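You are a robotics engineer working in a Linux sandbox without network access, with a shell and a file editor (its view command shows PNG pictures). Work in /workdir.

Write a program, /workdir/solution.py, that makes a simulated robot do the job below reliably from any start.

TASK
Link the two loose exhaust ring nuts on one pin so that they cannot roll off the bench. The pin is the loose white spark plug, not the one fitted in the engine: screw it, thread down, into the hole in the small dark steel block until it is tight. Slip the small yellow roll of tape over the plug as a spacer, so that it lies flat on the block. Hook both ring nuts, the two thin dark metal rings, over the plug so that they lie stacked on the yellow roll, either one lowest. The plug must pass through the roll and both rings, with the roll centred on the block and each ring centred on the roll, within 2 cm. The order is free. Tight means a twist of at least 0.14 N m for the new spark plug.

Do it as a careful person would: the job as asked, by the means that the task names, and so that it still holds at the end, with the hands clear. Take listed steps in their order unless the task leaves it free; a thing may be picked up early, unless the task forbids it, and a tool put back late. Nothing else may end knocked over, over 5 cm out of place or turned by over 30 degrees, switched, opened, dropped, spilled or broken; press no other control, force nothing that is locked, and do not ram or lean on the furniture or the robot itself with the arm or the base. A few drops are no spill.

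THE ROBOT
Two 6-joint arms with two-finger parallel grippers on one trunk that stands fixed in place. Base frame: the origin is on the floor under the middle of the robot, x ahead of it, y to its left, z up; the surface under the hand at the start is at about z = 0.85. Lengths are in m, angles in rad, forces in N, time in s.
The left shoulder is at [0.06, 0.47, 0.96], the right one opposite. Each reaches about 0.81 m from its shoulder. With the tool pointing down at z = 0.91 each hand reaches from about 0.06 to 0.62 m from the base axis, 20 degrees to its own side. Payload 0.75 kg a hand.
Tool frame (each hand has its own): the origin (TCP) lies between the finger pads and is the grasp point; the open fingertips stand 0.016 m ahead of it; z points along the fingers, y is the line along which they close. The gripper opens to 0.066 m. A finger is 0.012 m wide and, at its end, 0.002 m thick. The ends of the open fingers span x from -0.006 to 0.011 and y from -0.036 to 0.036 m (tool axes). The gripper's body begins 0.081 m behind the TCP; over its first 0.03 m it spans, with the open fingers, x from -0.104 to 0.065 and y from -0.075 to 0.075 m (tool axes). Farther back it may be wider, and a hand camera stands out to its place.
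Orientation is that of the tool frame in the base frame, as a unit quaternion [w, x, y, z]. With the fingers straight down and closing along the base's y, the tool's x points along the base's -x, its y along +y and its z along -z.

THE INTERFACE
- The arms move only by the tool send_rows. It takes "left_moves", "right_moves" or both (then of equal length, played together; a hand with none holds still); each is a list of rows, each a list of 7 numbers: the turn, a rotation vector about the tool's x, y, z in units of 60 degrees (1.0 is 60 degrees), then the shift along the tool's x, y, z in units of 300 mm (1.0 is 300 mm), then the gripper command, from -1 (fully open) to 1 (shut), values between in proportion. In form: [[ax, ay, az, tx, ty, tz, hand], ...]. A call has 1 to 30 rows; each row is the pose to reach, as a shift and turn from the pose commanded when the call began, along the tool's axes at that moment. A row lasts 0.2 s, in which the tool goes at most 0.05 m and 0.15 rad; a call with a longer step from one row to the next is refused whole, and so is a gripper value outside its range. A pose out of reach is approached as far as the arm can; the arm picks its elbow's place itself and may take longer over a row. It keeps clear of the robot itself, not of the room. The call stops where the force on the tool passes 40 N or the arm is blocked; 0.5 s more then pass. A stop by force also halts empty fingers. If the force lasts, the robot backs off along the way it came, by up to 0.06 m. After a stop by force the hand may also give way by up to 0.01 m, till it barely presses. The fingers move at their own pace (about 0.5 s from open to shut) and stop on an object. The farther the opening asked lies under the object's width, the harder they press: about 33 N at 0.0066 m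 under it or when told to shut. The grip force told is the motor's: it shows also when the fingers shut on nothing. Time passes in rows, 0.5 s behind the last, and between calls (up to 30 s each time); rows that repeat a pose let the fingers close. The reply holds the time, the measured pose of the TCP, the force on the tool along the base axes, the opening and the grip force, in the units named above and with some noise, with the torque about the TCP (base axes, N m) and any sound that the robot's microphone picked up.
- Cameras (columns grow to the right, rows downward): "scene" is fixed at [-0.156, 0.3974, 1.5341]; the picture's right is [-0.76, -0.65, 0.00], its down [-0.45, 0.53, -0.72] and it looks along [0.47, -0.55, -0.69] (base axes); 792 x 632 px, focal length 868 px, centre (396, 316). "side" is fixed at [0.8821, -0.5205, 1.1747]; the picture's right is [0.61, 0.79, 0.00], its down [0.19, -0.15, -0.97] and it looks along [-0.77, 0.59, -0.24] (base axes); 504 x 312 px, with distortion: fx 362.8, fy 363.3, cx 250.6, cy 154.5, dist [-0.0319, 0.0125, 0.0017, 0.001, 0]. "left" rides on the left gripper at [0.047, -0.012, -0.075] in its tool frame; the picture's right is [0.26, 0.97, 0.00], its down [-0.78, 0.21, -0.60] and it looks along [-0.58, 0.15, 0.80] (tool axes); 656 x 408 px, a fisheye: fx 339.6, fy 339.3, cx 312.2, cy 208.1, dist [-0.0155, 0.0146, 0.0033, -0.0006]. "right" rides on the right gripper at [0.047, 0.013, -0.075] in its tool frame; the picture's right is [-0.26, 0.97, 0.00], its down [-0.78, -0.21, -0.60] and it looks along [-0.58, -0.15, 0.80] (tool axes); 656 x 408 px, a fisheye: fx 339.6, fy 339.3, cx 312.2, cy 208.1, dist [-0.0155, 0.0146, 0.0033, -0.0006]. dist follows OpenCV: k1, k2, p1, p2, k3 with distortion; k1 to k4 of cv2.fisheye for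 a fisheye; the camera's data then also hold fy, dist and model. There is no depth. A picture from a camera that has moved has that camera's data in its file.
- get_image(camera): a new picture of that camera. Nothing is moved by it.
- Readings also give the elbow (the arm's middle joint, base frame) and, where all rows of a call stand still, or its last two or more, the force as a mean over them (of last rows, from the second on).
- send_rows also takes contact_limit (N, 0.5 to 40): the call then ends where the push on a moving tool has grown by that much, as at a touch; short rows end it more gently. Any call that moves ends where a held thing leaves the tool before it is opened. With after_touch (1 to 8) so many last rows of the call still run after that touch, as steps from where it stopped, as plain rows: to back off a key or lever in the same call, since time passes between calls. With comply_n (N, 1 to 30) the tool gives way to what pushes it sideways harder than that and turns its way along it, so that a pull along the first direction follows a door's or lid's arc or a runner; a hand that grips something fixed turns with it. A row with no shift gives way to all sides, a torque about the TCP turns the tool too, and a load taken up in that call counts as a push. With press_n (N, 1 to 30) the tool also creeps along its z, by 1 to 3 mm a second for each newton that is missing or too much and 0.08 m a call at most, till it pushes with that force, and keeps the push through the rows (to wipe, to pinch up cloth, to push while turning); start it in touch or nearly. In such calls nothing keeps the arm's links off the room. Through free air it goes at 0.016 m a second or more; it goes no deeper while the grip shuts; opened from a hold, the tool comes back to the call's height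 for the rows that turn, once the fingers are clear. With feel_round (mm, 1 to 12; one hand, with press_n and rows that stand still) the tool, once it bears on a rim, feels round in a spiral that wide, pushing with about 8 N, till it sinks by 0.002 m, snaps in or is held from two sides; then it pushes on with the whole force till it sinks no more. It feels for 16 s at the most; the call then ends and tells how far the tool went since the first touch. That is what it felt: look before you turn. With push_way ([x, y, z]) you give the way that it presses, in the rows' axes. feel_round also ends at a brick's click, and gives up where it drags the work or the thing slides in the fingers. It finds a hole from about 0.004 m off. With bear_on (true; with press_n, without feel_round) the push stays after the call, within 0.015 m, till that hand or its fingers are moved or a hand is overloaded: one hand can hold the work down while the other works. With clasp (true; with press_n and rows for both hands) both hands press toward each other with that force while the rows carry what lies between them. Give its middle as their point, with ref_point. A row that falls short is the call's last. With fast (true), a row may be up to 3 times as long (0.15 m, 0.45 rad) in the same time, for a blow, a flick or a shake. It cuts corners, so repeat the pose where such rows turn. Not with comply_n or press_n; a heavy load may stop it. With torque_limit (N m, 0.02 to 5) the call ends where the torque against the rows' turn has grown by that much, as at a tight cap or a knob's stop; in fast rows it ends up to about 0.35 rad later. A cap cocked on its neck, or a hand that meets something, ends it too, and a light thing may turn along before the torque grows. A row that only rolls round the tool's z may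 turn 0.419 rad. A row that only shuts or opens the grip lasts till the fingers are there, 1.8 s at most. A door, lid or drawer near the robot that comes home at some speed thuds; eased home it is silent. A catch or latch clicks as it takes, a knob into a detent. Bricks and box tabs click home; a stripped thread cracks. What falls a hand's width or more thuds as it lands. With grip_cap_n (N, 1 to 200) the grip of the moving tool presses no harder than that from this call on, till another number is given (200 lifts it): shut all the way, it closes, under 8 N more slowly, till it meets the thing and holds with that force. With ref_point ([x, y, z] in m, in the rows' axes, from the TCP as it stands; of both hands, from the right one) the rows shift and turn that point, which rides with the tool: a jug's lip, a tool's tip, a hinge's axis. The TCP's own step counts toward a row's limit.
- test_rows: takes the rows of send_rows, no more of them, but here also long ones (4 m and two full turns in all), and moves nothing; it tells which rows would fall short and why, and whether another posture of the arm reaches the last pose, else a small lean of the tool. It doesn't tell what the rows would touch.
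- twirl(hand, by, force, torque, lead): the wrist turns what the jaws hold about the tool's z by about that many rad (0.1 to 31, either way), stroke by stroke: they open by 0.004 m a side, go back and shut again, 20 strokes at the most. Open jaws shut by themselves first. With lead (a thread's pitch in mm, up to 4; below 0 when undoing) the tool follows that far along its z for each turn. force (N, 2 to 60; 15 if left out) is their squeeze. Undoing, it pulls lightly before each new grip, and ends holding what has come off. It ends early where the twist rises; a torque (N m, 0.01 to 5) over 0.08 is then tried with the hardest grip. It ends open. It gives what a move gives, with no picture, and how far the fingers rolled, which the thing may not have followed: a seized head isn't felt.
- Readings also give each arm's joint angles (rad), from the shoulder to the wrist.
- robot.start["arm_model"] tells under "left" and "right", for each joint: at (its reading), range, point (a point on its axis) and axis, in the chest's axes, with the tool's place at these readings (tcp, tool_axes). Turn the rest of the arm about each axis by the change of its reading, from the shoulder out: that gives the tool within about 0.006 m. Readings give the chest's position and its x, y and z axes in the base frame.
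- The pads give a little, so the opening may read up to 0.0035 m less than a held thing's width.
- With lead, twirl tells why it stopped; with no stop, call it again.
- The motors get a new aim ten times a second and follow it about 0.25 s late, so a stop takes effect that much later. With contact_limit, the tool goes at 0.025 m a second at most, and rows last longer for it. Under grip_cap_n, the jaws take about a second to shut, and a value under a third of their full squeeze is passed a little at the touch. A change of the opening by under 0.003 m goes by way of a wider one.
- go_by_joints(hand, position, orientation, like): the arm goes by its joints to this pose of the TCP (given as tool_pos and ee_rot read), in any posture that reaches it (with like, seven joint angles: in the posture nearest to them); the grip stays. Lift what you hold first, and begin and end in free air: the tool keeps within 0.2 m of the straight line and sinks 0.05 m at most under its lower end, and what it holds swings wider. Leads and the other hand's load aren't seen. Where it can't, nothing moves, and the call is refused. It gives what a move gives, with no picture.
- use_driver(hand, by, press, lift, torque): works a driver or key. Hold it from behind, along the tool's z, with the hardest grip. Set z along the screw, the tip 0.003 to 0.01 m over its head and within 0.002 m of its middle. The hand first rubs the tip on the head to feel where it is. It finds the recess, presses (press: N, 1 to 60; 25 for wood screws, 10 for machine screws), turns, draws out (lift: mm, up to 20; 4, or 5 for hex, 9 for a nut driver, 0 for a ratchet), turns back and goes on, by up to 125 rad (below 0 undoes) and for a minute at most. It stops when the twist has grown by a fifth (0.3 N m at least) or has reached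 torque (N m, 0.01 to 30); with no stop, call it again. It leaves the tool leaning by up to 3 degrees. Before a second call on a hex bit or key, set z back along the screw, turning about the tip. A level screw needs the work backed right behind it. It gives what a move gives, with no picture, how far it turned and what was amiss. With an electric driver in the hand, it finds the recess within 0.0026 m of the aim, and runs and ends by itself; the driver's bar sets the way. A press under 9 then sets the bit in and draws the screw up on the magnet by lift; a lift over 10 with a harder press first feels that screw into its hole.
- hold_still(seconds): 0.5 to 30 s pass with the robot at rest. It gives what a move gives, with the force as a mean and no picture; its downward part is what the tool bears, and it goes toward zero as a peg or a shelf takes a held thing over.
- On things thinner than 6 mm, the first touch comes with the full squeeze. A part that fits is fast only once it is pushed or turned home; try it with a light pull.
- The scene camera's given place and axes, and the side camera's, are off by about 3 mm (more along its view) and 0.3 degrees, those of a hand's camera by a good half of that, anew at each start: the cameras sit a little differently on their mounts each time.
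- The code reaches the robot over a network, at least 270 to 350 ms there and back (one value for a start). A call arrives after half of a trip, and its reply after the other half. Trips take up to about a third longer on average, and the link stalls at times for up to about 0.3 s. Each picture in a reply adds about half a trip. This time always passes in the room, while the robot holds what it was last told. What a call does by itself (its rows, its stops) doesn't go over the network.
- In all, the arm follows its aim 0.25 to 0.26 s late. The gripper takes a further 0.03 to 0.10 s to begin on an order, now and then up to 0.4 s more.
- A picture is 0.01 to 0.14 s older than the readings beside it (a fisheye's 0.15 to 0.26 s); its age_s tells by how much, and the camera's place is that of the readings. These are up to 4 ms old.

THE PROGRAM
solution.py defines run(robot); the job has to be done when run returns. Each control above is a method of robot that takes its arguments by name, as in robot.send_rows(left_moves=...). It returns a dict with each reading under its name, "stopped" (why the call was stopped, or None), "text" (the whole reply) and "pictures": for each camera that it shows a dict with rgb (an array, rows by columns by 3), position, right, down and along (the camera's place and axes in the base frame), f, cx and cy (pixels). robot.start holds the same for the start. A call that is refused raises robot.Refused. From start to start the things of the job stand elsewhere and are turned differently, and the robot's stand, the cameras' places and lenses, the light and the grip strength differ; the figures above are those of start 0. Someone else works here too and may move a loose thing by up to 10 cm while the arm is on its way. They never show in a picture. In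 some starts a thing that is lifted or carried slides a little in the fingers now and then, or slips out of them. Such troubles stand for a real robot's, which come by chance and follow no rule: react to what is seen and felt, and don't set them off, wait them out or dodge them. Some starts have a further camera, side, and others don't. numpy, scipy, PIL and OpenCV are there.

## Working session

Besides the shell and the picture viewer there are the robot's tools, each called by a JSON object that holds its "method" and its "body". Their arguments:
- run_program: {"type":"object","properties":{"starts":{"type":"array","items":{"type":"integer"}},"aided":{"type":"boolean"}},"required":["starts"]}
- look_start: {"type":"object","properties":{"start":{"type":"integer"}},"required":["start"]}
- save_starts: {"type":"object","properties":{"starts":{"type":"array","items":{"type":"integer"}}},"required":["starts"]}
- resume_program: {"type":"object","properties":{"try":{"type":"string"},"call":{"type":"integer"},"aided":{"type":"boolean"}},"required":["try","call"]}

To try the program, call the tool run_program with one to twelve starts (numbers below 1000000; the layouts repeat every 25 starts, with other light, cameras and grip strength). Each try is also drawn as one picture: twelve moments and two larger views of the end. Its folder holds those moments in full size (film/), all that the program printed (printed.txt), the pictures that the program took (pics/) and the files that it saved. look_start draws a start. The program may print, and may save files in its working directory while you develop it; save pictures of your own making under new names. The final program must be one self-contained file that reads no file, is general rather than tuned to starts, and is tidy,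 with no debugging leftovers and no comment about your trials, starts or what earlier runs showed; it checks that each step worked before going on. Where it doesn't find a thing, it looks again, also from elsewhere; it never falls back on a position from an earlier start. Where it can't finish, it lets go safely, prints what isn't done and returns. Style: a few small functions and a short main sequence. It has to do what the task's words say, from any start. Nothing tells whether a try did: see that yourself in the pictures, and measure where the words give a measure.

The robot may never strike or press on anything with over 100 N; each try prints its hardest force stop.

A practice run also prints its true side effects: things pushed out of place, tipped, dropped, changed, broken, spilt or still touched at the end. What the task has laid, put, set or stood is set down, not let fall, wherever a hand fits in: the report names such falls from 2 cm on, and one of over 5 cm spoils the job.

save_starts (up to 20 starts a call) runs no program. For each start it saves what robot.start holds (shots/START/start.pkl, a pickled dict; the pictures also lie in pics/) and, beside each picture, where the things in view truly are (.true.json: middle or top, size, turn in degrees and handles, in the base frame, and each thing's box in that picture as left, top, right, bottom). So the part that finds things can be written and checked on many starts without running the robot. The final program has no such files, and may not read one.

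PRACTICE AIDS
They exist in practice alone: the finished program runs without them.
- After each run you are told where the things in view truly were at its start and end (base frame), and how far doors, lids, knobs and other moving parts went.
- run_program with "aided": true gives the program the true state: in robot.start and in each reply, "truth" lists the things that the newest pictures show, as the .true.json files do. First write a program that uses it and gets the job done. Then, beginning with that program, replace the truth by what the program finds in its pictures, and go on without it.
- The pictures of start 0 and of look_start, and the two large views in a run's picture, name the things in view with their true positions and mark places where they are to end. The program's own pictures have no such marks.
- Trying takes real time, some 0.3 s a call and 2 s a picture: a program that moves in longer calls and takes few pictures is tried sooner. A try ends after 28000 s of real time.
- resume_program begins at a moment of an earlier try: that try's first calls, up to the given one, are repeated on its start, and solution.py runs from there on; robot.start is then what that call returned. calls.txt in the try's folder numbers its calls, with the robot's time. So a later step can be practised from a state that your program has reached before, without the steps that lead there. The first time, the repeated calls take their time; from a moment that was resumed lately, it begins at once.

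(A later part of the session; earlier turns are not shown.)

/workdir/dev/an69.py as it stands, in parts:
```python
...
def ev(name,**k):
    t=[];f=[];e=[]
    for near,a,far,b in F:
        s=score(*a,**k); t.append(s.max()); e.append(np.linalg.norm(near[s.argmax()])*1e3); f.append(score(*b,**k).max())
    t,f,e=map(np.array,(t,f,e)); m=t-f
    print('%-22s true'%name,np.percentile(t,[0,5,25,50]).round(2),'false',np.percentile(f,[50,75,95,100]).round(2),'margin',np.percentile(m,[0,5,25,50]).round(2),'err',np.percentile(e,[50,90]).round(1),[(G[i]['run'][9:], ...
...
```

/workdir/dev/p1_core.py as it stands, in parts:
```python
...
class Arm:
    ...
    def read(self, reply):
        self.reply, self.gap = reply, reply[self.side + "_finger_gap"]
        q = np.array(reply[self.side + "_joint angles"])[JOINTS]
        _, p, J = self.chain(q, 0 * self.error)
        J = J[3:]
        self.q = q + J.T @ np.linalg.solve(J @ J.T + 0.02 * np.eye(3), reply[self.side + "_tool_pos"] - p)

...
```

```bash
cd /workdir/dev; cat > an70.py <<'E'
exec(open('an69.py').read().split("if __name__")[0])
def score(E,D,parts,wp=0,W=None,wd=0.4,scale=0.5,lo=-1,prior=0.3):
    E=E.astype(np.float32);D=D.astype(np.float32); W=np.ones(no) if W is None else np.array(W,float); count=W.sum()
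    tot=(np.nansum(E[:,:no]*W[:,None],1)-wp*np.nansum(E[:,no:],1)).sum(0); seen=(np.isfinite(E[:,:no])*W[:,None]).sum((0,1))
    for w in parts:
        w=np.array(w,float); d=(D[:,w!=0]*w[w!=0,None]).sum(1)
        tot=tot+wd/len(parts)*count*np.nan_to_num(d/scale).clip(lo,1).sum(0); seen=seen+wd/len(parts)*count*np.isfinite(d).sum(0)
    return tot/(seen+prior*count)
ht,tt,hs,ts,sh,cr=np.eye(6)
W1=[0,0,1,1,1,1,1,1,1,1,.0,.0,.0,.0,1,1,1,1,1,1]; W2=[0,0]+[1]*18
ev('now wp0',parts=[(2*ht+tt)/3],scale=0.7)
ev('edges',parts=[tt],wd=0)
ev('edges W1',parts=[tt],wd=0,W=W1)
for name,parts in dict(sep3=[ht,tt,hs],sep_sh=[ht,tt-sh,hs],sh4=[ht,tt,hs,-sh*2],cr=[cr,tt,hs,ts],cr_sh=[cr,tt-sh,hs],c2=[cr,tt],c3=[cr,ts-sh,hs],five=[ht,cr,tt,hs,ts]).items():
    ev(name,parts=parts); ev(name+' .3',parts=parts,scale=0.3); ev(name+' W1 .3',parts=parts,scale=0.3,W=W1);  ev(name+' .3 wd.25',parts=parts,scale=0.3,wd=0.25)
E
python3 an70.py | cut -c1-190
```

```text
20 ['hextop', 'termtop', 'hexside', 'termside', 'shoulder', 'crimp']
now wp0                true [0.25 0.47 0.54 0.58] false [0.38 0.4  0.46 0.48] margin [-0.23  0.05  0.17  0.21] err [1.1 1.8] [('71', 329), ('71', 306), ('71', 310)]
edges                  true [0.34 0.39 0.43 0.47] false [0.29 0.32 0.35 0.38] margin [0.02 0.08 0.14 0.17] err [1.4 2. ] [('71', 55), ('20', 3), ('14', 3)]
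edges W1               true [0.35 0.46 0.52 0.57] false [0.34 0.37 0.4  0.48] margin [-0.01  0.11  0.18  0.23] err [1.1 2.1] [('71', 55), ('71', 329), ('71', 310)]
sep3                   true [0.33 0.44 0.5  0.59] false [0.38 0.4  0.44 0.48] margin [-0.15  0.04  0.14  0.19] err [1.4 2. ] [('71', 329), ('71', 306), ('71', 310)]
sep3 .3                true [0.34 0.44 0.52 0.6 ] false [0.4  0.43 0.46 0.49] margin [-0.15  0.03  0.13  0.17] err [1.4 2.1] [('71', 329), ('71', 306), ('20', 3)]
sep3 W1 .3             true [0.36 0.5  0.58 0.67] false [0.43 0.46 0.48 0.49] margin [-0.13  0.06  0.18  0.23] err [1.1 2.1] [('71', 329), ('71', 306), ('20', 3)]
sep3 .3 wd.25          true [0.37 0.42 0.49 0.56] false [0.35 0.38 0.4  0.43] margin [-0.07  0.08  0.15  0.19] err [1.4 2. ] [('71', 329), ('71', 306), ('20', 3)]
sep_sh                 true [0.4  0.44 0.51 0.59] false [0.37 0.4  0.44 0.48] margin [-0.07  0.05  0.15  0.2 ] err [1.4 2.1] [('71', 329), ('71', 306), ('71', 310)]
sep_sh .3              true [0.41 0.44 0.52 0.6 ] false [0.4  0.43 0.45 0.48] margin [-0.07  0.04  0.13  0.19] err [1.4 2.1] [('71', 329), ('71', 306), ('20', 3)]
sep_sh W1 .3           true [0.43 0.5  0.58 0.68] false [0.42 0.45 0.47 0.49] margin [-0.06  0.07  0.19  0.24] err [1.1 2.1] [('71', 329), ('71', 306), ('20', 3)]
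sep_sh .3 wd.25        true [0.39 0.42 0.49 0.56] false [0.34 0.37 0.4  0.43] margin [-0.02  0.07  0.16  0.2 ] err [1.4 2. ] [('71', 329), ('71', 306), ('20', 3)]
sh4                    true [0.38 0.41 0.51 0.57] false [0.33 0.35 0.38 0.43] margin [-0.01  0.06  0.17  0.23] err [1.1 1.9] [('71', 329), ('14', 3), ('71', 306)]
sh4 .3                 true [0.39 0.42 0.52 0.58] false [0.36 0.38 0.4  0.43] margin [-0.01  0.04  0.16  0.21] err [1.1 2.1] [('71', 306), ('71', 329), ('14', 3)]
sh4 W1 .3              true [0.41 0.47 0.59 0.65] false [0.38 0.4  0.42 0.48] margin [-0.01  0.07  0.2   0.27] err [1.1 2.1] [('71', 329), ('71', 306), ('14', 3)]
sh4 .3 wd.25           true [0.38 0.41 0.5  0.54] false [0.31 0.33 0.36 0.38] margin [0.03 0.09 0.18 0.22] err [1.1 1.9] [('14', 3), ('71', 329), ('71', 306)]
cr                     true [0.35 0.45 0.52 0.56] false [0.38 0.39 0.45 0.47] margin [-0.12  0.03  0.16  0.2 ] err [1.4 2. ] [('71', 329), ('71', 306), ('71', 310)]
cr .3                  true [0.39 0.46 0.53 0.59] false [0.39 0.42 0.46 0.48] margin [-0.1   0.02  0.14  0.19] err [1.1 2. ] [('71', 329), ('71', 306), ('69', 394)]
cr W1 .3               true [0.41 0.5  0.59 0.66] false [0.42 0.45 0.48 0.49] margin [-0.06  0.06  0.19  0.24] err [1.1 1.9] [('71', 329), ('71', 306), ('69', 394)]
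cr .3 wd.25            true [0.39 0.43 0.5  0.55] false [0.34 0.37 0.4  0.43] margin [-0.04  0.06  0.16  0.21] err [1.4 1.9] [('71', 329), ('71', 306), ('20', 3)]
cr_sh                  true [0.4  0.44 0.51 0.59] false [0.37 0.39 0.44 0.48] margin [-0.07  0.05  0.15  0.2 ] err [1.4 2. ] [('71', 329), ('71', 306), ('20', 3)]
cr_sh .3               true [0.41 0.44 0.52 0.6 ] false [0.4  0.43 0.45 0.48] margin [-0.08  0.04  0.13  0.19] err [1.4 2.1] [('71', 329), ('71', 306), ('20', 3)]
cr_sh W1 .3            true [0.43 0.5  0.58 0.68] false [0.42 0.44 0.47 0.49] margin [-0.06  0.07  0.19  0.24] err [1.1 2.1] [('71', 329), ('20', 3), ('71', 306)]
cr_sh .3 wd.25         true [0.39 0.42 0.49 0.56] false [0.34 0.37 0.4  0.43] margin [-0.02  0.08  0.16  0.2 ] err [1.4 2. ] [('71', 329), ('71', 306), ('20', 3)]
c2                     true [0.25 0.48 0.56 0.59] false [0.37 0.4  0.44 0.48] margin [-0.23  0.06  0.18  0.22] err [1.1 1.8] [('71', 329), ('71', 306), ('71', 310)]
c2 .3                  true [0.26 0.49 0.57 0.6 ] false [0.4  0.43 0.46 0.48] margin [-0.22  0.05  0.16  0.19] err [1.4 1.8] [('71', 329), ('71', 306), ('69', 394)]
c2 W1 .3               true [0.28 0.51 0.63 0.68] false [0.42 0.45 0.48 0.49] margin [-0.21  0.08  0.21  0.25] err [1.1 1.9] [('71', 329), ('71', 306), ('69', 394)]
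c2 .3 wd.25            true [0.3  0.45 0.52 0.56] false [0.35 0.37 0.4  0.43] margin [-0.13  0.07  0.17  0.21] err [1.4 1.8] [('71', 329), ('71', 306), ('71', 310)]
c3                     true [0.42 0.45 0.51 0.59] false [0.37 0.39 0.45 0.47] margin [-0.02  0.06  0.16  0.22] err [1.4 2. ] [('71', 329), ('71', 306), ('20', 3)]
c3 .3                  true [0.42 0.44 0.52 0.6 ] false [0.39 0.42 0.45 0.48] margin [-0.02  0.04  0.14  0.2 ] err [1.4 2.1] [('71', 329), ('20', 3), ('71', 306)]
c3 W1 .3               true [0.46 0.5  0.58 0.68] false [0.41 0.44 0.47 0.49] margin [0.02 0.09 0.19 0.24] err [1.1 2. ] [('20', 3), ('71', 329), ('9', 3)]
c3 .3 wd.25            true [0.39 0.43 0.49 0.56] false [0.34 0.36 0.4  0.43] margin [0.02 0.07 0.16 0.22] err [1.4 2. ] [('71', 329), ('20', 3), ('71', 306)]
five                   true [0.34 0.45 0.53 0.57] false [0.37 0.39 0.45 0.47] margin [-0.13  0.04  0.17  0.21] err [1.4 2. ] [('71', 329), ('71', 306), ('71', 310)]
five .3                true [0.37 0.46 0.53 0.59] false [0.4  0.42 0.46 0.49] margin [-0.12  0.02  0.14  0.2 ] err [1.4 1.8] [('71', 329), ('71', 306), ('69', 394)]
five W1 .3             true [0.39 0.5  0.6  0.66] false [0.42 0.45 0.48 0.49] margin [-0.09  0.06  0.19  0.24] err [1.1 2. ] [('71', 329), ('71', 306), ('69', 394)]
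five .3 wd.25          true [0.38 0.44 0.5  0.55] false [0.34 0.37 0.4  0.43] margin [-0.05  0.06  0.16  0.21] err [1.4 1.9] [('71', 329), ('71', 306), ('20', 3)]
```

```bash
cd /workdir/dev; cat > an71.py <<'E'
exec(open('an70.py').read().split("ev('now wp0'")[0])
W3=[1]*10+[0]*4+[1]*6
for name,parts in dict(a=[(cr+ts+hs)/3-sh],b=[(cr+ts+hs)/3-sh/2],c=[(2*cr+ts+2*hs)/5-sh/2],d=[(2*cr+tt+ts+2*hs)/6-sh/2],e=[(2*cr+tt+ts+2*hs)/6-sh],f=[(2*cr+2*hs+ts)/5-sh]).items():
    for wd in (0.4,0.25): ev(name+' W3 %.2f'%wd,parts=parts,scale=0.7,W=W3,wd=wd)
ev('edges W3',parts=[tt],wd=0,W=W3)
E
python3 an71.py | cut -c1-190
```

```text
20 ['hextop', 'termtop', 'hexside', 'termside', 'shoulder', 'crimp']
a W3 0.40              true [0.42 0.47 0.59 0.63] false [0.39 0.42 0.45 0.49] margin [0.03 0.09 0.19 0.23] err [1.1 2.1] [('71', 310), ('14', 3), ('14', 65)]
a W3 0.25              true [0.42 0.44 0.55 0.6 ] false [0.35 0.37 0.41 0.45] margin [0.06 0.11 0.21 0.24] err [1.1 2.1] [('14', 3), ('71', 310), ('14', 65)]
b W3 0.40              true [0.42 0.47 0.55 0.63] false [0.36 0.38 0.44 0.48] margin [0.02 0.11 0.21 0.25] err [1.1 2. ] [('71', 310), ('71', 329), ('20', 3)]
b W3 0.25              true [0.41 0.46 0.53 0.59] false [0.33 0.35 0.39 0.45] margin [0.08 0.11 0.21 0.25] err [1.1 2. ] [('71', 310), ('71', 329), ('20', 3)]
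c W3 0.40              true [0.42 0.45 0.54 0.63] false [0.37 0.4  0.44 0.48] margin [0.02 0.08 0.17 0.23] err [1.1 2. ] [('71', 310), ('71', 329), ('14', 3)]
c W3 0.25              true [0.4  0.45 0.52 0.59] false [0.34 0.36 0.39 0.45] margin [0.08 0.11 0.19 0.24] err [1.1 2. ] [('71', 310), ('14', 3), ('71', 329)]
d W3 0.40              true [0.42 0.49 0.57 0.63] false [0.37 0.39 0.44 0.48] margin [-0.    0.12  0.21  0.26] err [1.1 1.9] [('71', 310), ('71', 329), ('71', 306)]
d W3 0.25              true [0.42 0.47 0.54 0.59] false [0.33 0.35 0.39 0.45] margin [0.05 0.13 0.22 0.26] err [1.1 2. ] [('71', 329), ('71', 310), ('20', 3)]
e W3 0.40              true [0.42 0.5  0.6  0.64] false [0.39 0.42 0.45 0.49] margin [0.   0.1  0.2  0.23] err [1.1 2. ] [('71', 310), ('14', 3), ('14', 65)]
e W3 0.25              true [0.42 0.47 0.56 0.6 ] false [0.35 0.37 0.41 0.45] margin [0.06 0.12 0.21 0.25] err [1.1 2.1] [('71', 310), ('14', 3), ('71', 329)]
f W3 0.40              true [0.41 0.46 0.58 0.63] false [0.41 0.43 0.47 0.49] margin [-0.01  0.07  0.16  0.21] err [1.1 2.1] [('71', 310), ('14', 3), ('14', 65)]
f W3 0.25              true [0.41 0.43 0.55 0.6 ] false [0.36 0.38 0.43 0.45] margin [0.04 0.1  0.19 0.23] err [1.1 2.1] [('14', 3), ('71', 310), ('14', 65)]
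edges W3               true [0.37 0.42 0.47 0.51] false [0.31 0.35 0.37 0.45] margin [0.03 0.1  0.15 0.2 ] err [1.1 2.1] [('71', 55), ('71', 329), ('20', 3)]
```

```bash
cd /workdir/dev; cat mk.sh; wc -l p1_core.py p2_see.py p3_map.py p4_plan.py p5_do.py dbg.py devwrap.py; cat p1_core.py
```

```text
cd /workdir/dev; cat p1_core.py p2_see.py p3_map.py p4_plan.py p5_do.py dbg.py $1 devwrap.py > ../solution.py; python3 -m py_compile ../solution.py && echo built
  322 p1_core.py
   93 p2_see.py
   52 p3_map.py
  204 p4_plan.py
  410 p5_do.py
   26 dbg.py
   19 devwrap.py
 1126 total
import cv2
import numpy as np
from scipy import ndimage
from scipy.optimize import least_squares
from scipy.spatial.transform import Rotation

BENCH = 0.85
PAPER = BENCH + 0.0005
UP = np.array([0.0, 0.0, 1.0])
CELL = 0.006
ROOM = [np.arange(low, high, CELL) for low, high in ((0.21, 0.78), (-0.5, 0.5), (0.835, 1.17))]
JAW = 0.066
JOINTS = [0, 1, 3, 4, 5, 6]
FRICTION = np.array([2.0, 13.0, 6.0, 2.0, 3.0, 3.0]) * 1e-3
STIFFNESS = np.array([170.0, 270.0, 440.0, 50.0, 125.0, 15.0])
FINGER = np.array([[7, 0, 17], [-5, 0, 17], [7, 3, 17], [8, 45, -22], [-18, 8, -50], [22, 12, -50], [22, 45, -50],
                   [-25, 14, -75], [-25, 60, -75], [10, 14, -75]]) * 1e-3
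BODY = [((-0.04, 0, 0.04), np.linspace(-0.075, 0.075, 5), (-0.081, -0.11)), ((-0.104, -0.07, 0.065), (-0.05, 0, 0.05), (-0.081, -0.15)),
        ((-0.04, 0.04), (-0.04, 0.04), (-0.19, -0.23))]
LEANS, HEADINGS = np.array([0, 10, 20, 30, 38, 45]), np.arange(-130, 131, 10)
BOWS = np.array([[0, 0, 0], [0, 0, 0.03], [-0.03, 0, 0.05], [-0.06, 0, 0.02], [-0.06, 0, 0.08], [-0.1, 0, 0.12]])
TOO_RISKY = 40
PITCH, SEAT, MOUTH = 0.00125, BENCH + 0.0075, BENCH + 0.02
PRESS, TIGHT = 20, 0.17
ATTEMPTS = 10
PARK = {"left": np.array([0.16, 0.36, 1.16]), "right": np.array([0.2, -0.4, 1.12])}
SURVEY = {"left": [(0.24, 0.27, 1.12, 0, 0), (0.28, 0.21, 1.11, 0, 0), (0.24, 0.15, 1.10, 0, 0), (0.28, 0.09, 1.08, 0, 0),
                   (0.24, 0.03, 1.07, 0, 0), (0.30, 0.04, 1.03, -45, 25), (0.29, 0.10, 1.05, -100, 0),
                   (0.29, -0.02, 1.04, -70, 10), (0.29, 0.10, 1.06, -40, -10), (0.26, 0.10, 1.07, 45, 0), (0.26, 0.12, 1.03, 0, 30)],
          "right": [(0.24, -0.34, 1.10, 0, 0), (0.29, -0.29, 1.10, 0, 0), (0.24, -0.23, 1.10, 0, 0), (0.29, -0.17, 1.09, 0, 0),
                    (0.24, -0.11, 1.09, 0, 0), (0.27, -0.05, 1.07, 0, 0), (0.29, 0.0, 1.05, 75, 10), (0.31, -0.12, 1.03, 45, 25),
                    (0.31, -0.22, 1.03, 100, 0), (0.31, -0.22, 1.03, 40, -15), (0.31, -0.22, 1.03, -55, 0), (0.28, -0.24, 1.02, 0, 30),
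                    (0.38, -0.18, 1.05, 15, 10), (0.40, -0.28, 1.05, 25, 10)]}
ERROR_SIZE = np.repeat([0.05, 0.008, 0.004, 0.003, 0.002], [6, 3, 3, 3, 3])


class Setback(Exception):
    """A step did not go as planned and has to be begun anew."""


# ---------------------------------------------------------------- geometry

def turn(vector):
    return Rotation.from_rotvec(vector).as_matrix()


def turn_vector(matrix):
    return Rotation.from_matrix(matrix).as_rotvec()


def unit(v):
    return v / np.linalg.norm(v, axis=-1, keepdims=True)


def apply(matrix, v):
    return (matrix @ v[..., None])[..., 0]


def attitude(heading, lean):
    """Tool axes for fingers that point down, leaning toward the heading (degrees)."""
    return Rotation.from_euler("ZY", np.stack(np.broadcast_arrays(heading, 180 - lean), -1), degrees=True).as_matrix()


def lying(heading, pitch):
    """Axes of a thing whose x points toward the heading and rises by the pitch (degrees)."""
    return Rotation.from_euler("ZY", [heading, -pitch], degrees=True).as_matrix()


def bearing(direction):
    """The heading and the pitch of a direction (degrees)."""
    return np.degrees([np.arctan2(direction[1], direction[0]), np.arcsin(unit(direction)[2])])


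# ---------------------------------------------------------------- arm

class Arm:
    """One arm, moved by where it truly is: its readings corrected by self.error."""

    def __init__(self, robot, side):
        self.robot, self.side, self.sign = robot, side, 1 if side == "left" else -1
        model = robot.start["arm_model"][side]
        chest = np.array(robot.start["chest position"])
        self.at, self.range, axes, points = (np.array(model[k])[JOINTS] for k in ("at", "range", "axis", "point"))
        self.axes, self.points, self.tcp = unit(axes), points + chest, model["tcp"] + chest
        self.tool = turn(turn_vector(np.transpose(model["tool_axes"])))
        self.shoulder = self.points[1]
        self.error = np.zeros(len(ERROR_SIZE))
        self.read(robot.start)
        self.command, self.bias, self.opening, self.rows, self.held = self.q.copy(), np.zeros(6), JAW, [], None
        axes, place = camera_frame(robot.start["pictures"][side])
        self.mount = self.tool.T @ axes, self.tool.T @ (place - self.tcp)

    def chain(self, q, error):
        """Tool axes, TCP and Jacobian at joint readings q (one set or many)."""
        R = turn(error[9:12])
        t = self.shoulder - R @ self.shoulder + error[6:9]
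        axes, points = [], []
        for k in range(6):
            axes.append(R @ self.axes[k])
            points.append(R @ self.points[k] + t)
            R = R @ turn(np.multiply.outer(q[..., k] + error[k] - self.at[k], self.axes[k]))
            t = points[k] - R @ self.points[k]
        p = R @ self.tcp + t
        columns = [np.concatenate(np.broadcast_arrays(a, np.cross(a, p - c)), -1) for a, c in zip(axes, points)]
        return R @ self.tool, p, np.stack(columns, -1)

    def pose(self, q=None):
        return self.chain(self.q if q is None else q, self.error)[:2]

    def nominal(self, q):
        return self.chain(q, 0 * self.error)[:2]

    def solve(self, R, p, q, error=None):
        """Joint readings near q that bring the tool to R, p (one pose or many)."""
        q = np.zeros(np.shape(p)[:-1] + (6,)) + q
        for _ in range(40):
            R1, p1, J = self.chain(q, self.error if error is None else error)
            miss = np.concatenate([turn_vector(R @ R1.swapaxes(-1, -2)), p - p1], -1)
            if abs(miss).max() < 1e-5:
                break
            Jt = J.swapaxes(-1, -2)
            step = np.linalg.solve(Jt @ J + 1e-5 * np.eye(6), Jt @ miss[..., None])[..., 0]
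            q = q + step / np.maximum(1, abs(step).max(-1, keepdims=True) / 0.4)
        return q

    def reach(self, R, p):
        """Joint readings for R, p in the arm's usual posture, with the wrist rolled by less than half a turn."""
        q = self.solve(R, p, self.at)
        q[..., 5] = (q[..., 5] + np.pi) % (2 * np.pi) - np.pi
        return q

    def read(self, reply):
        self.reply, self.gap = reply, reply[self.side + "_finger_gap"]
        q = np.array(reply[self.side + "_joint angles"])[JOINTS]
        _, p, J = self.chain(q, 0 * self.error)
        J = J[3:]
        self.q = q + J.T @ np.linalg.solve(J @ J.T + 0.02 * np.eye(3), reply[self.side + "_tool_pos"] - p)

    def plan(self, path, opening=None, press=0):
        """Add rows through joint positions. Commands lead each joint by its friction, and by a push downward."""
        if not self.rows:
            self.aim, self.way = self.q, np.zeros(6)
        self.opening = self.opening if opening is None else opening
        for target in path:
            going = abs(target - self.aim) > 1e-3
            self.way = np.where(going, np.sign(target - self.aim), self.way)
            self.aim = np.where(going, target, self.aim)
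            push = -press * self.chain(target, self.error)[2][5] / STIFFNESS
            lead = np.where(self.way == 0, np.sign(push), self.way) * FRICTION + push
            ends = np.array([self.rows[-1][0] if self.rows else self.command, target + self.bias + lead])
            R, p = self.nominal(ends)
            longest_turn = 0.4 if np.allclose(ends[0, :5], ends[1, :5], atol=1e-6) else 0.135
            steps = max(np.linalg.norm(p[1] - p[0]) / 0.04, np.linalg.norm(turn_vector(R[0].T @ R[1])) / longest_turn)
            self.rows += [(command, self.opening) for command in np.linspace(*ends, int(steps) + 2)[1:]]

    def go(self, free=True, squeeze=200):
        """Send the planned rows. Moves in free air show how far the joints sag."""
        rows, self.rows = self.rows, []
        for k in range(0, len(rows), 30):
            commands, openings = map(np.array, zip(*rows[k:k + 30]))
            R0, p0 = self.nominal(self.command)
            R, p = self.nominal(commands)
            moves = np.c_[turn_vector(R0.T @ R) / np.radians(60), (p - p0) @ R0 / 0.3, 1 - 2 * openings / JAW]
            self.read(self.robot.send_rows(**{self.side + "_moves": moves.tolist()}, grip_cap_n=squeeze))
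            self.command = self.q.copy() if self.reply["stopped"] else commands[-1]
            if self.held and self.gap < self.held_gap - 0.004:
                name, self.held_gap, self.held = self.held.name, self.gap, self.held if self.gap > 0.005 else None
                raise Setback(f"the {name} has slipped {'in' if self.held else 'out of'} the fingers")
            if self.reply["stopped"]:
                raise Setback(self.reply["stopped"])
        if free:
            offset = self.command - self.q
            held = np.clip(self.bias, offset - FRICTION, offset + FRICTION)
            self.bias = np.where(self.way != 0, offset - self.way * FRICTION, held)

    def line(self, R, p, step=0.02):
        """Joint positions along the straight way to R, p from the end of the planned rows, with a rest at its end."""
        q = self.aim if self.rows else self.q
        R0, p0 = self.pose(q)
        w = turn_vector(R @ R0.T)
        share = np.linspace(0, 1, int(max(np.linalg.norm(p - p0) / step, np.linalg.norm(w) / 0.1)) + 2)[1:, None]
        path = self.solve(turn(w * share) @ R0, p0 + (p - p0) * share, q)
        return [*path, path[-1]]

    def move(self, R, p, step=0.02):
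        self.plan(self.line(R, p, step))
        self.go()

    def miss(self, R, p):
        axes, place = self.pose()
        return max(np.linalg.norm((place - p) * [1, 1, 0.6]), np.linalg.norm(turn_vector(axes @ R.T)) / 12)

    def settle(self, R, p, within=0.001, step=0.02):
        """Move to R, p and correct what friction leaves, unless the hand already bears on something."""
        for tried in range(6):
            if self.miss(R, p) > within and (not tried or self.reply[self.side + "_wrist_force"][2] < 18):
                self.move(R, p, step)
        if self.miss(R, p) > within + 0.003:
            raise Setback("the hand is held up")

    def grip(self, opening, squeeze=200):
        self.plan([self.q])
        self.plan([self.q], opening)
        self.go(False, squeeze)

    def look(self):
        return Shot(self, self.robot.get_image(camera=self.side)["pictures"][self.side])

    def camera(self, q, error):
        R, p, _ = self.chain(q, error)
        return R @ turn(error[12:15]) @ self.mount[0], p + R @ (self.mount[1] + error[15:18])


# ---------------------------------------------------------------- pictures

def camera_frame(picture):
    axes = np.column_stack([picture["right"], picture["down"], picture["along"]])
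    return turn(turn_vector(axes)), np.array(picture["position"], float)


class Shot:
    """A picture from a hand's fisheye camera, with the place it was taken from."""

    def __init__(self, arm, picture):
        self.arm, self.rgb = arm, picture["rgb"]
        self.focal = np.float32([picture["f"], picture["fy"]])
        self.centre = np.float32([picture["cx"], picture["cy"]])
        self.dist = np.float32([*picture["dist"][::-1], 1])
        axes, place = camera_frame(picture)
        R = axes @ arm.mount[0].T
        self.q = arm.solve(R, place - R @ arm.mount[1], arm.q, 0 * arm.error)
        self.place()
        self.tone = np.log(cv2.GaussianBlur(self.rgb.astype(np.float32), (0, 0), 0.7) + 12)
        R, p = arm.pose(self.q)
        for side in (1, -1):
            edges = np.linspace(FINGER[:, None], FINGER, 5).reshape(-1, 3) + [0, arm.gap / 2, 0]
            outline = cv2.convexHull(self.pixels(p + edges * [1, side, 1] @ R.T).astype(np.int32))
            cv2.fillPoly(self.tone, [outline], (np.nan,) * 3)
        self.grey = self.tone.mean(-1)

    def place(self):
        self.R, self.p = self.arm.camera(self.q, self.arm.error)

    def pixels(self, points):
        x, y, z = (self.R.T @ (points - self.p).reshape(-1, 3).T).astype(np.float32)
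        r = np.sqrt(x * x + y * y) + 1e-9
        angle = np.arctan2(r, z)
        scale = angle * np.polyval(self.dist, angle * angle) / r
        return np.stack([v * scale * f + c for v, f, c in zip((x, y), self.focal, self.centre)], -1).reshape(*points.shape[:-1], 2)

    def sample(self, image, points):
        return pick(image, self.pixels(points))


def pick(image, uv):
    """The image's values at the pixels uv; nan outside of it."""
    values = cv2.remap(image, uv.reshape(-1, *uv.shape[-2:]), None, cv2.INTER_LINEAR, borderValue=(np.nan,) * 4)
    return values.reshape(uv.shape[:-1] + image.shape[2:])


def bench_grid(low, high, step, z):
    x, y = np.meshgrid(np.arange(low[0], high[0], step), np.arange(low[1], high[1], step))
    return np.stack([x, y, np.full_like(x, z)], -1)


# ---------------------------------------------------------------- calibration

def bench_marks(shot):
    """Spots of print on the white pages: their places, their rays in the camera, their looks."""
    step, low = 0.0008, shot.p[:2] - 0.3
    flat = shot.sample(shot.tone, bench_grid(low, low + 0.6, step, PAPER))
    flat = np.clip(np.nan_to_num(np.exp(flat.min(-1)) - 12), 0, 255).astype(np.uint8)
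    white = cv2.dilate(flat, np.ones((9, 9))) > 0.7 * np.percentile(flat, 99)
    white = cv2.morphologyEx(white.astype(np.uint8), cv2.MORPH_OPEN, np.ones((41, 41)))
    sift = cv2.SIFT_create(1500, contrastThreshold=0.01)
    unturned = {k.pt: cv2.KeyPoint(*k.pt, k.size, 0, 0, k.octave) for k in sift.detect(flat, white)}
    keys, looks = sift.compute(flat, list(unturned.values()))
    places = np.array([[*(low + step * np.array(k.pt)), PAPER] for k in keys]).reshape(-1, 3)
    return places, unit((places - shot.p) @ shot.R), looks


def common_marks(a, b):
    """The rays, in each of two pictures, of the marks that both show flat on the bench."""
    near = (np.linalg.norm(a[0][:, None] - b[0], axis=-1) < 0.08).astype(np.uint8)
    pairs = [pair for pair in cv2.BFMatcher().knnMatch(a[2], b[2], 2, near) if len(pair) == 2] if near.any() else []
    i, j = np.array([(m.queryIdx, m.trainIdx) for m, n in pairs if m.distance < 0.8 * n.distance], int).reshape(-1, 2).T
    flat = cv2.findHomography(a[0][i, :2], b[0][j, :2], cv2.RANSAC, 0.001)[1] if len(i) > 15 else None
    keep = np.flatnonzero(flat) if flat is not None and flat.sum() > 15 else np.zeros(0, int)
    keep = keep[::len(keep) // 50 + 1]
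    return a[1][i[keep]], b[1][j[keep]]


def calibrate(arms, shots):
    """Fit the arms' errors so that all pictures agree on the bench."""
    marks = [bench_marks(s) for s in shots]
    links = [(i, j, *common_marks(marks[i], marks[j])) for i in range(len(shots)) for j in range(i)]
    if sum(shots[i].arm is not shots[j].arm and len(rays) > 0 for i, j, rays, _ in links) < 3:
        raise Setback("the two hands' pictures have too little in common")
    first, second = (np.concatenate([np.full(len(link[2]), link[k]) for link in links]) for k in (0, 1))
    ray1, ray2 = (np.concatenate([link[k] for link in links]) for k in (2, 3))
    joints = np.array([s.q for s in shots])

    def misfit(x):
        R, p = np.zeros((len(shots), 3, 3)), np.zeros((len(shots), 3))
        for arm, error in zip(arms, x.reshape(len(arms), -1) * ERROR_SIZE):
            own = np.array([s.arm is arm for s in shots])
            R[own], p[own] = arm.camera(joints[own], error)
        ray = apply(R[first], ray1)
        mark = p[first] + ray * ((PAPER - p[first, 2]) / ray[:, 2])[:, None]
        return (unit(mark - p[second]) - apply(R[second], ray2)) * shots[0].focal[0]

    x = np.concatenate([arm.error / ERROR_SIZE for arm in arms])
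    for scale in (20, 3, 1, 0.6, 0.6):
        weight = 1 / np.sqrt(1 + (misfit(x) ** 2).sum(1, keepdims=True) / scale ** 2)
        x = least_squares(lambda x: np.r_[(misfit(x) * weight).ravel(), x], x, max_nfev=3).x
    say("calibrated", np.median(np.linalg.norm(misfit(x), axis=1)), "cross", sum(shots[i].arm is not shots[j].arm and len(rays) > 0 for i, j, rays, _ in links))
    if np.median(np.linalg.norm(misfit(x), axis=1)) > 1:
        raise Setback("the pictures of the bench don't agree")
    for arm, error in zip(arms, x.reshape(len(arms), -1) * ERROR_SIZE):
        arm.error = error
    for shot in shots:
        shot.place()
```

```bash
cd /workdir/dev; cat p2_see.py p3_map.py
```

```text
# ---------------------------------------------------------------- finding things

def arcs(radius, height, pieces, start=0, end=360):
    """Stretches of a circle round a thing's axis (mm), counted from the side that faces the camera."""
    angle = np.radians(start + (end - start) * (np.arange(pieces * 4) + 0.5) / (pieces * 4)).reshape(-1, 4)
    return np.stack(np.broadcast_arrays(radius * np.cos(angle), radius * np.sin(angle), height), -1)


def edges(corners, pieces):
    along = (np.arange(pieces * 4) + 0.5)[:, None] / (pieces * 4)
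    lines = [a + along * (b - a) for a, b in zip(np.array(corners), np.array(corners[1:]))]
    return np.reshape(lines, (-1, 4, 3))


def flanks(radius, low, high, pieces=1):
    """The two sides of a cylinder as the camera sees them."""
    return np.vstack([edges([(0, side * radius, low), (0, side * radius, high)], pieces) for side in (1, -1)])


class Shape:
    """How a thing looks, about the middle of its foot: its outline, its plain faces and its dark parts."""

    def __init__(self, outline, plain=(), dark=(), axis=UP, foot=0 * UP):
        self.points = np.vstack([*outline, *plain, *dark]) * 1e-3
        kinds = np.repeat([0, 1, 2], [sum(map(len, part)) for part in (outline, plain, dark)])
        self.outline, self.plain, self.dark = kinds == 0, kinds == 1, kinds == 2
        self.axis, self.foot = axis, foot


PLUG_LOOKS = ([flanks(7, 1, 12), flanks(11, 21, 29), arcs(6.3, 33.4, 2, -80, 80), flanks(6.2, 35, 45), flanks(5.5, 49, 59),
               arcs(5.6, 61.7, 4), arcs(2.3, 63.7, 1, -70, 70), flanks(2.9, 69, 71), arcs(2.3, 73, 3)],
              [arcs(6.2, 39, 2, -50, 50), arcs(5.5, 51, 2, -50, 50), edges([(6, 0, 36), (5.5, 0, 58)], 2)],
              [arcs(7.7, 31, 2, -80, 80), arcs(1, 73, 1)])
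TOPPLED = turn([0, -np.pi / 2, 0])
PLUG = Shape(*PLUG_LOOKS)
LYING_PLUG = Shape(*PLUG_LOOKS, TOPPLED[:, 2], np.array([0.042, 0, 0.0105]))
HOLE = Shape([arcs(7.1, 22, 8)], [arcs(14, 22, 4), arcs(22, 22, 6)], [arcs(3.5, 22, 2)])
TAPE = Shape([arcs(30.8, 19, 6, 90, 270), arcs(20.2, 19, 8), arcs(17.5, 19, 8), arcs(30.8, 0, 4, -80, 80)], [arcs(25.5, 19, 6)])
RING = Shape([arcs(21.5, 8, 6, 90, 270), arcs(18, 8, 6, -90, 90), arcs(21.5, 0, 6, -90, 90), arcs(18, 0, 5, 110, 250)])


def match(shape, shots, R, p, reach):
    """How well (up to 1) the pictures show the shape at each of the poses R, p, give or take reach pixels."""
    total, seen, count = np.zeros(len(p)), np.zeros(len(p)), shape.outline.sum()
    for shot in shots:
        shown = np.flatnonzero((abs(shot.pixels(p) - shot.centre) < shot.centre + 40).all(1) & (np.linalg.norm(p - shot.p, axis=1) < 0.5))
        if len(shown) == 0:
            continue
        axis, foot = np.broadcast_to(R @ shape.axis, p.shape)[shown], (p + R @ shape.foot)[shown]
        across = unit(np.cross(axis, shot.p - foot))
        uv = shot.pixels(shape.points.reshape(-1, 3) @ np.stack([np.cross(across, axis), across, axis], 1) + foot[:, None])
        uv = np.ascontiguousarray(uv.reshape(len(shown), -1, 4, 2).transpose(2, 1, 0, 3))
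        along = np.gradient(uv.view(np.complex64), axis=0) + np.float32(1e-6)
        normal = (along * (1j * reach / abs(along))).view(np.float32)
        steps = pick(shot.tone, uv + normal) - pick(shot.tone, uv - normal)
        step, noise = (v @ np.ones(3, np.float32) for v in (steps.mean(0) ** 2, steps.var(0)))
        edge = step / (step + 0.04 + 3 * noise)
        total[shown] += np.nansum(edge[shape.outline], 0) - np.nansum(edge[shape.plain], 0)
        seen[shown] += np.isfinite(edge[shape.outline]).sum(0)
        if shape.dark.any():
            plain, dark = (pick(shot.grey, uv[:, part]).mean((0, 1)) for part in (shape.plain, shape.dark))
            total[shown] += 0.4 * count * np.nan_to_num((plain - dark) / 0.7).clip(-1, 1)
            seen[shown] += 0.4 * count * np.isfinite(plain - dark)
    return total / (seen + 0.3 * count)


def fit(shape, shots, R, p, shift, tilt=(0, 0, 0), axes=np.eye(3), about=0.0):
    """The best pose near R, p and its match. Shift and tilt say how far off it may be along and about the axes."""
    random, usual, kept = np.random.default_rng(0), np.r_[shift, tilt], np.zeros((1, 6))
    for spread, reach, count in ((1, 3, 40), (0.5, 2.5, 20), (0.3, 2, 10), (0.2, 1.5, 5), (0.12, 1.5, 2), (0.06, 1.5, 1)):
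        x = np.vstack([kept, np.repeat(kept, 480 // len(kept), 0) + spread * usual * random.standard_normal((480, 6))])
        Rs = turn(x[:, 3:] @ axes.T) @ R
        ps = p + x[:, :3] @ axes.T + about * (R[:, 2] - Rs[..., 2])
        scores = match(shape, shots, Rs, ps, reach)
        best = np.argsort(0.002 * ((x / (usual + 1e-9)) ** 2).sum(1) - scores)[:count]
        kept = x[best]
    return Rs[best[0]], ps[best[0]], scores[best[0]]


def search(thing, shots, places, levels, pitches=None):
    """The likeliest pose, and its match, of a thing at one of the places and levels."""
    feet = np.vstack([np.c_[places, np.full(len(places), level)] for level in levels])
    turns = [np.eye(3)] if not thing.lies else [lying(heading, pitch) for heading in range(0, 360, 8) for pitch in pitches or [5]]
    parts, found = np.array_split(feet, len(feet) // 600 + 1), []
    scores = np.array([np.concatenate([match(thing.shape, shots, R, part, 3) for part in parts]) for R in turns])
    for _ in range(5):
        k, i = np.unravel_index(scores.argmax(), scores.shape)
        shift, tilt = (0.0015, 0.0015, 0.001 * (len(levels) > 1)), np.array([0, 0.07, 0.07]) * thing.lies
        found.append(fit(thing.shape, shots, turns[k], feet[i], shift, tilt, turns[k]))
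        scores[:, np.linalg.norm(feet - feet[i], axis=1) < 0.008] = -1
    return max(found, key=lambda f: f[2])


# ---------------------------------------------------------------- what stands on the bench

def surface_points(shot, shots):
    """Points of the surfaces in a picture: at the depths where the nearest other pictures clearly show the same."""
    others = sorted((s for s in shots if np.linalg.norm(s.p - shot.p) > 0.03), key=lambda s: np.linalg.norm(s.p - shot.p))[:4]
    slopes = np.stack(np.meshgrid(np.arange(-0.95, 0.95, 0.008), np.arange(-0.6, 0.6, 0.008)), -1)
    angle = np.linalg.norm(slopes, axis=-1, keepdims=True)
    rays = np.dstack([slopes * np.sinc(angle / np.pi), np.cos(angle)]) @ shot.R.T
    depths = 1 / np.linspace(1 / 0.1, 1 / 0.6, 80)

    def mean(image):
        return cv2.GaussianBlur(image, (7, 7), 3)

    def patches(view, depth):
        image = view.sample(view.grey, shot.p + rays * depth)
        return image, mean(image), np.sqrt(mean(image ** 2) - mean(image) ** 2 + 5e-4)

    own, own_mean, own_spread = patches(shot, 1)
    scores = []
    for depth in depths:
        alike = [(mean(own * image) - own_mean * level) / (own_spread * spread)
                 for image, level, spread in (patches(other, depth) for other in others)]
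        scores.append(np.sort(np.nan_to_num(alike), 0)[-2:].mean(0))
    best = np.argmax(scores, 0)
    rival = np.where(abs(np.arange(len(depths))[:, None, None] - best) > 3, scores, 0).max(0)
    clear = np.max(scores, 0) > np.maximum(0.7, rival + 0.15)
    return (shot.p + rays * depths[best][..., None])[clear]


def large_pieces(cells, count):
    pieces = ndimage.label(cells, np.ones((3,) * cells.ndim))[0]
    return cells & (np.bincount(pieces.ravel())[pieces] > count)


def height_map(clouds):
    """Heights over the cells of ROOM from points that several pictures agree on; hidden parts count as tall.
    Also tells which cells were seen."""
    seen = [np.histogramdd(points, ROOM)[0] > 0 for points in clouds]
    agreed = np.any(seen, 0) & (sum(ndimage.binary_dilation(cells) for cells in seen) > 1)
    heights = (large_pieces(agreed, 40) * (ROOM[2][1:] - CELL / 2)).max(-1)
    away, nearest = ndimage.distance_transform_edt(heights == 0, CELL, return_indices=True)
    hidden = (heights[tuple(nearest)] > BENCH + 0.04) | (np.maximum.accumulate(heights) > 0) & (away > 0.025)
    return np.minimum(heights[tuple(nearest)] + 2 * away * hidden, ROOM[2][-8]), away < 0.025


def open_places(heights, seen):
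    """A fine grid of the places on the bench where a small loose thing can be."""
    bulky = large_pieces(heights > BENCH + 0.04, 80)
    bare = seen & ~ndimage.binary_dilation(bulky, iterations=3) & (ndimage.median_filter(heights, 9) > BENCH - 0.003)
    return (np.argwhere(np.kron(bare, np.ones((2, 2)))) + 0.5) * CELL / 2 + [ROOM[0][0], ROOM[1][0]]
```

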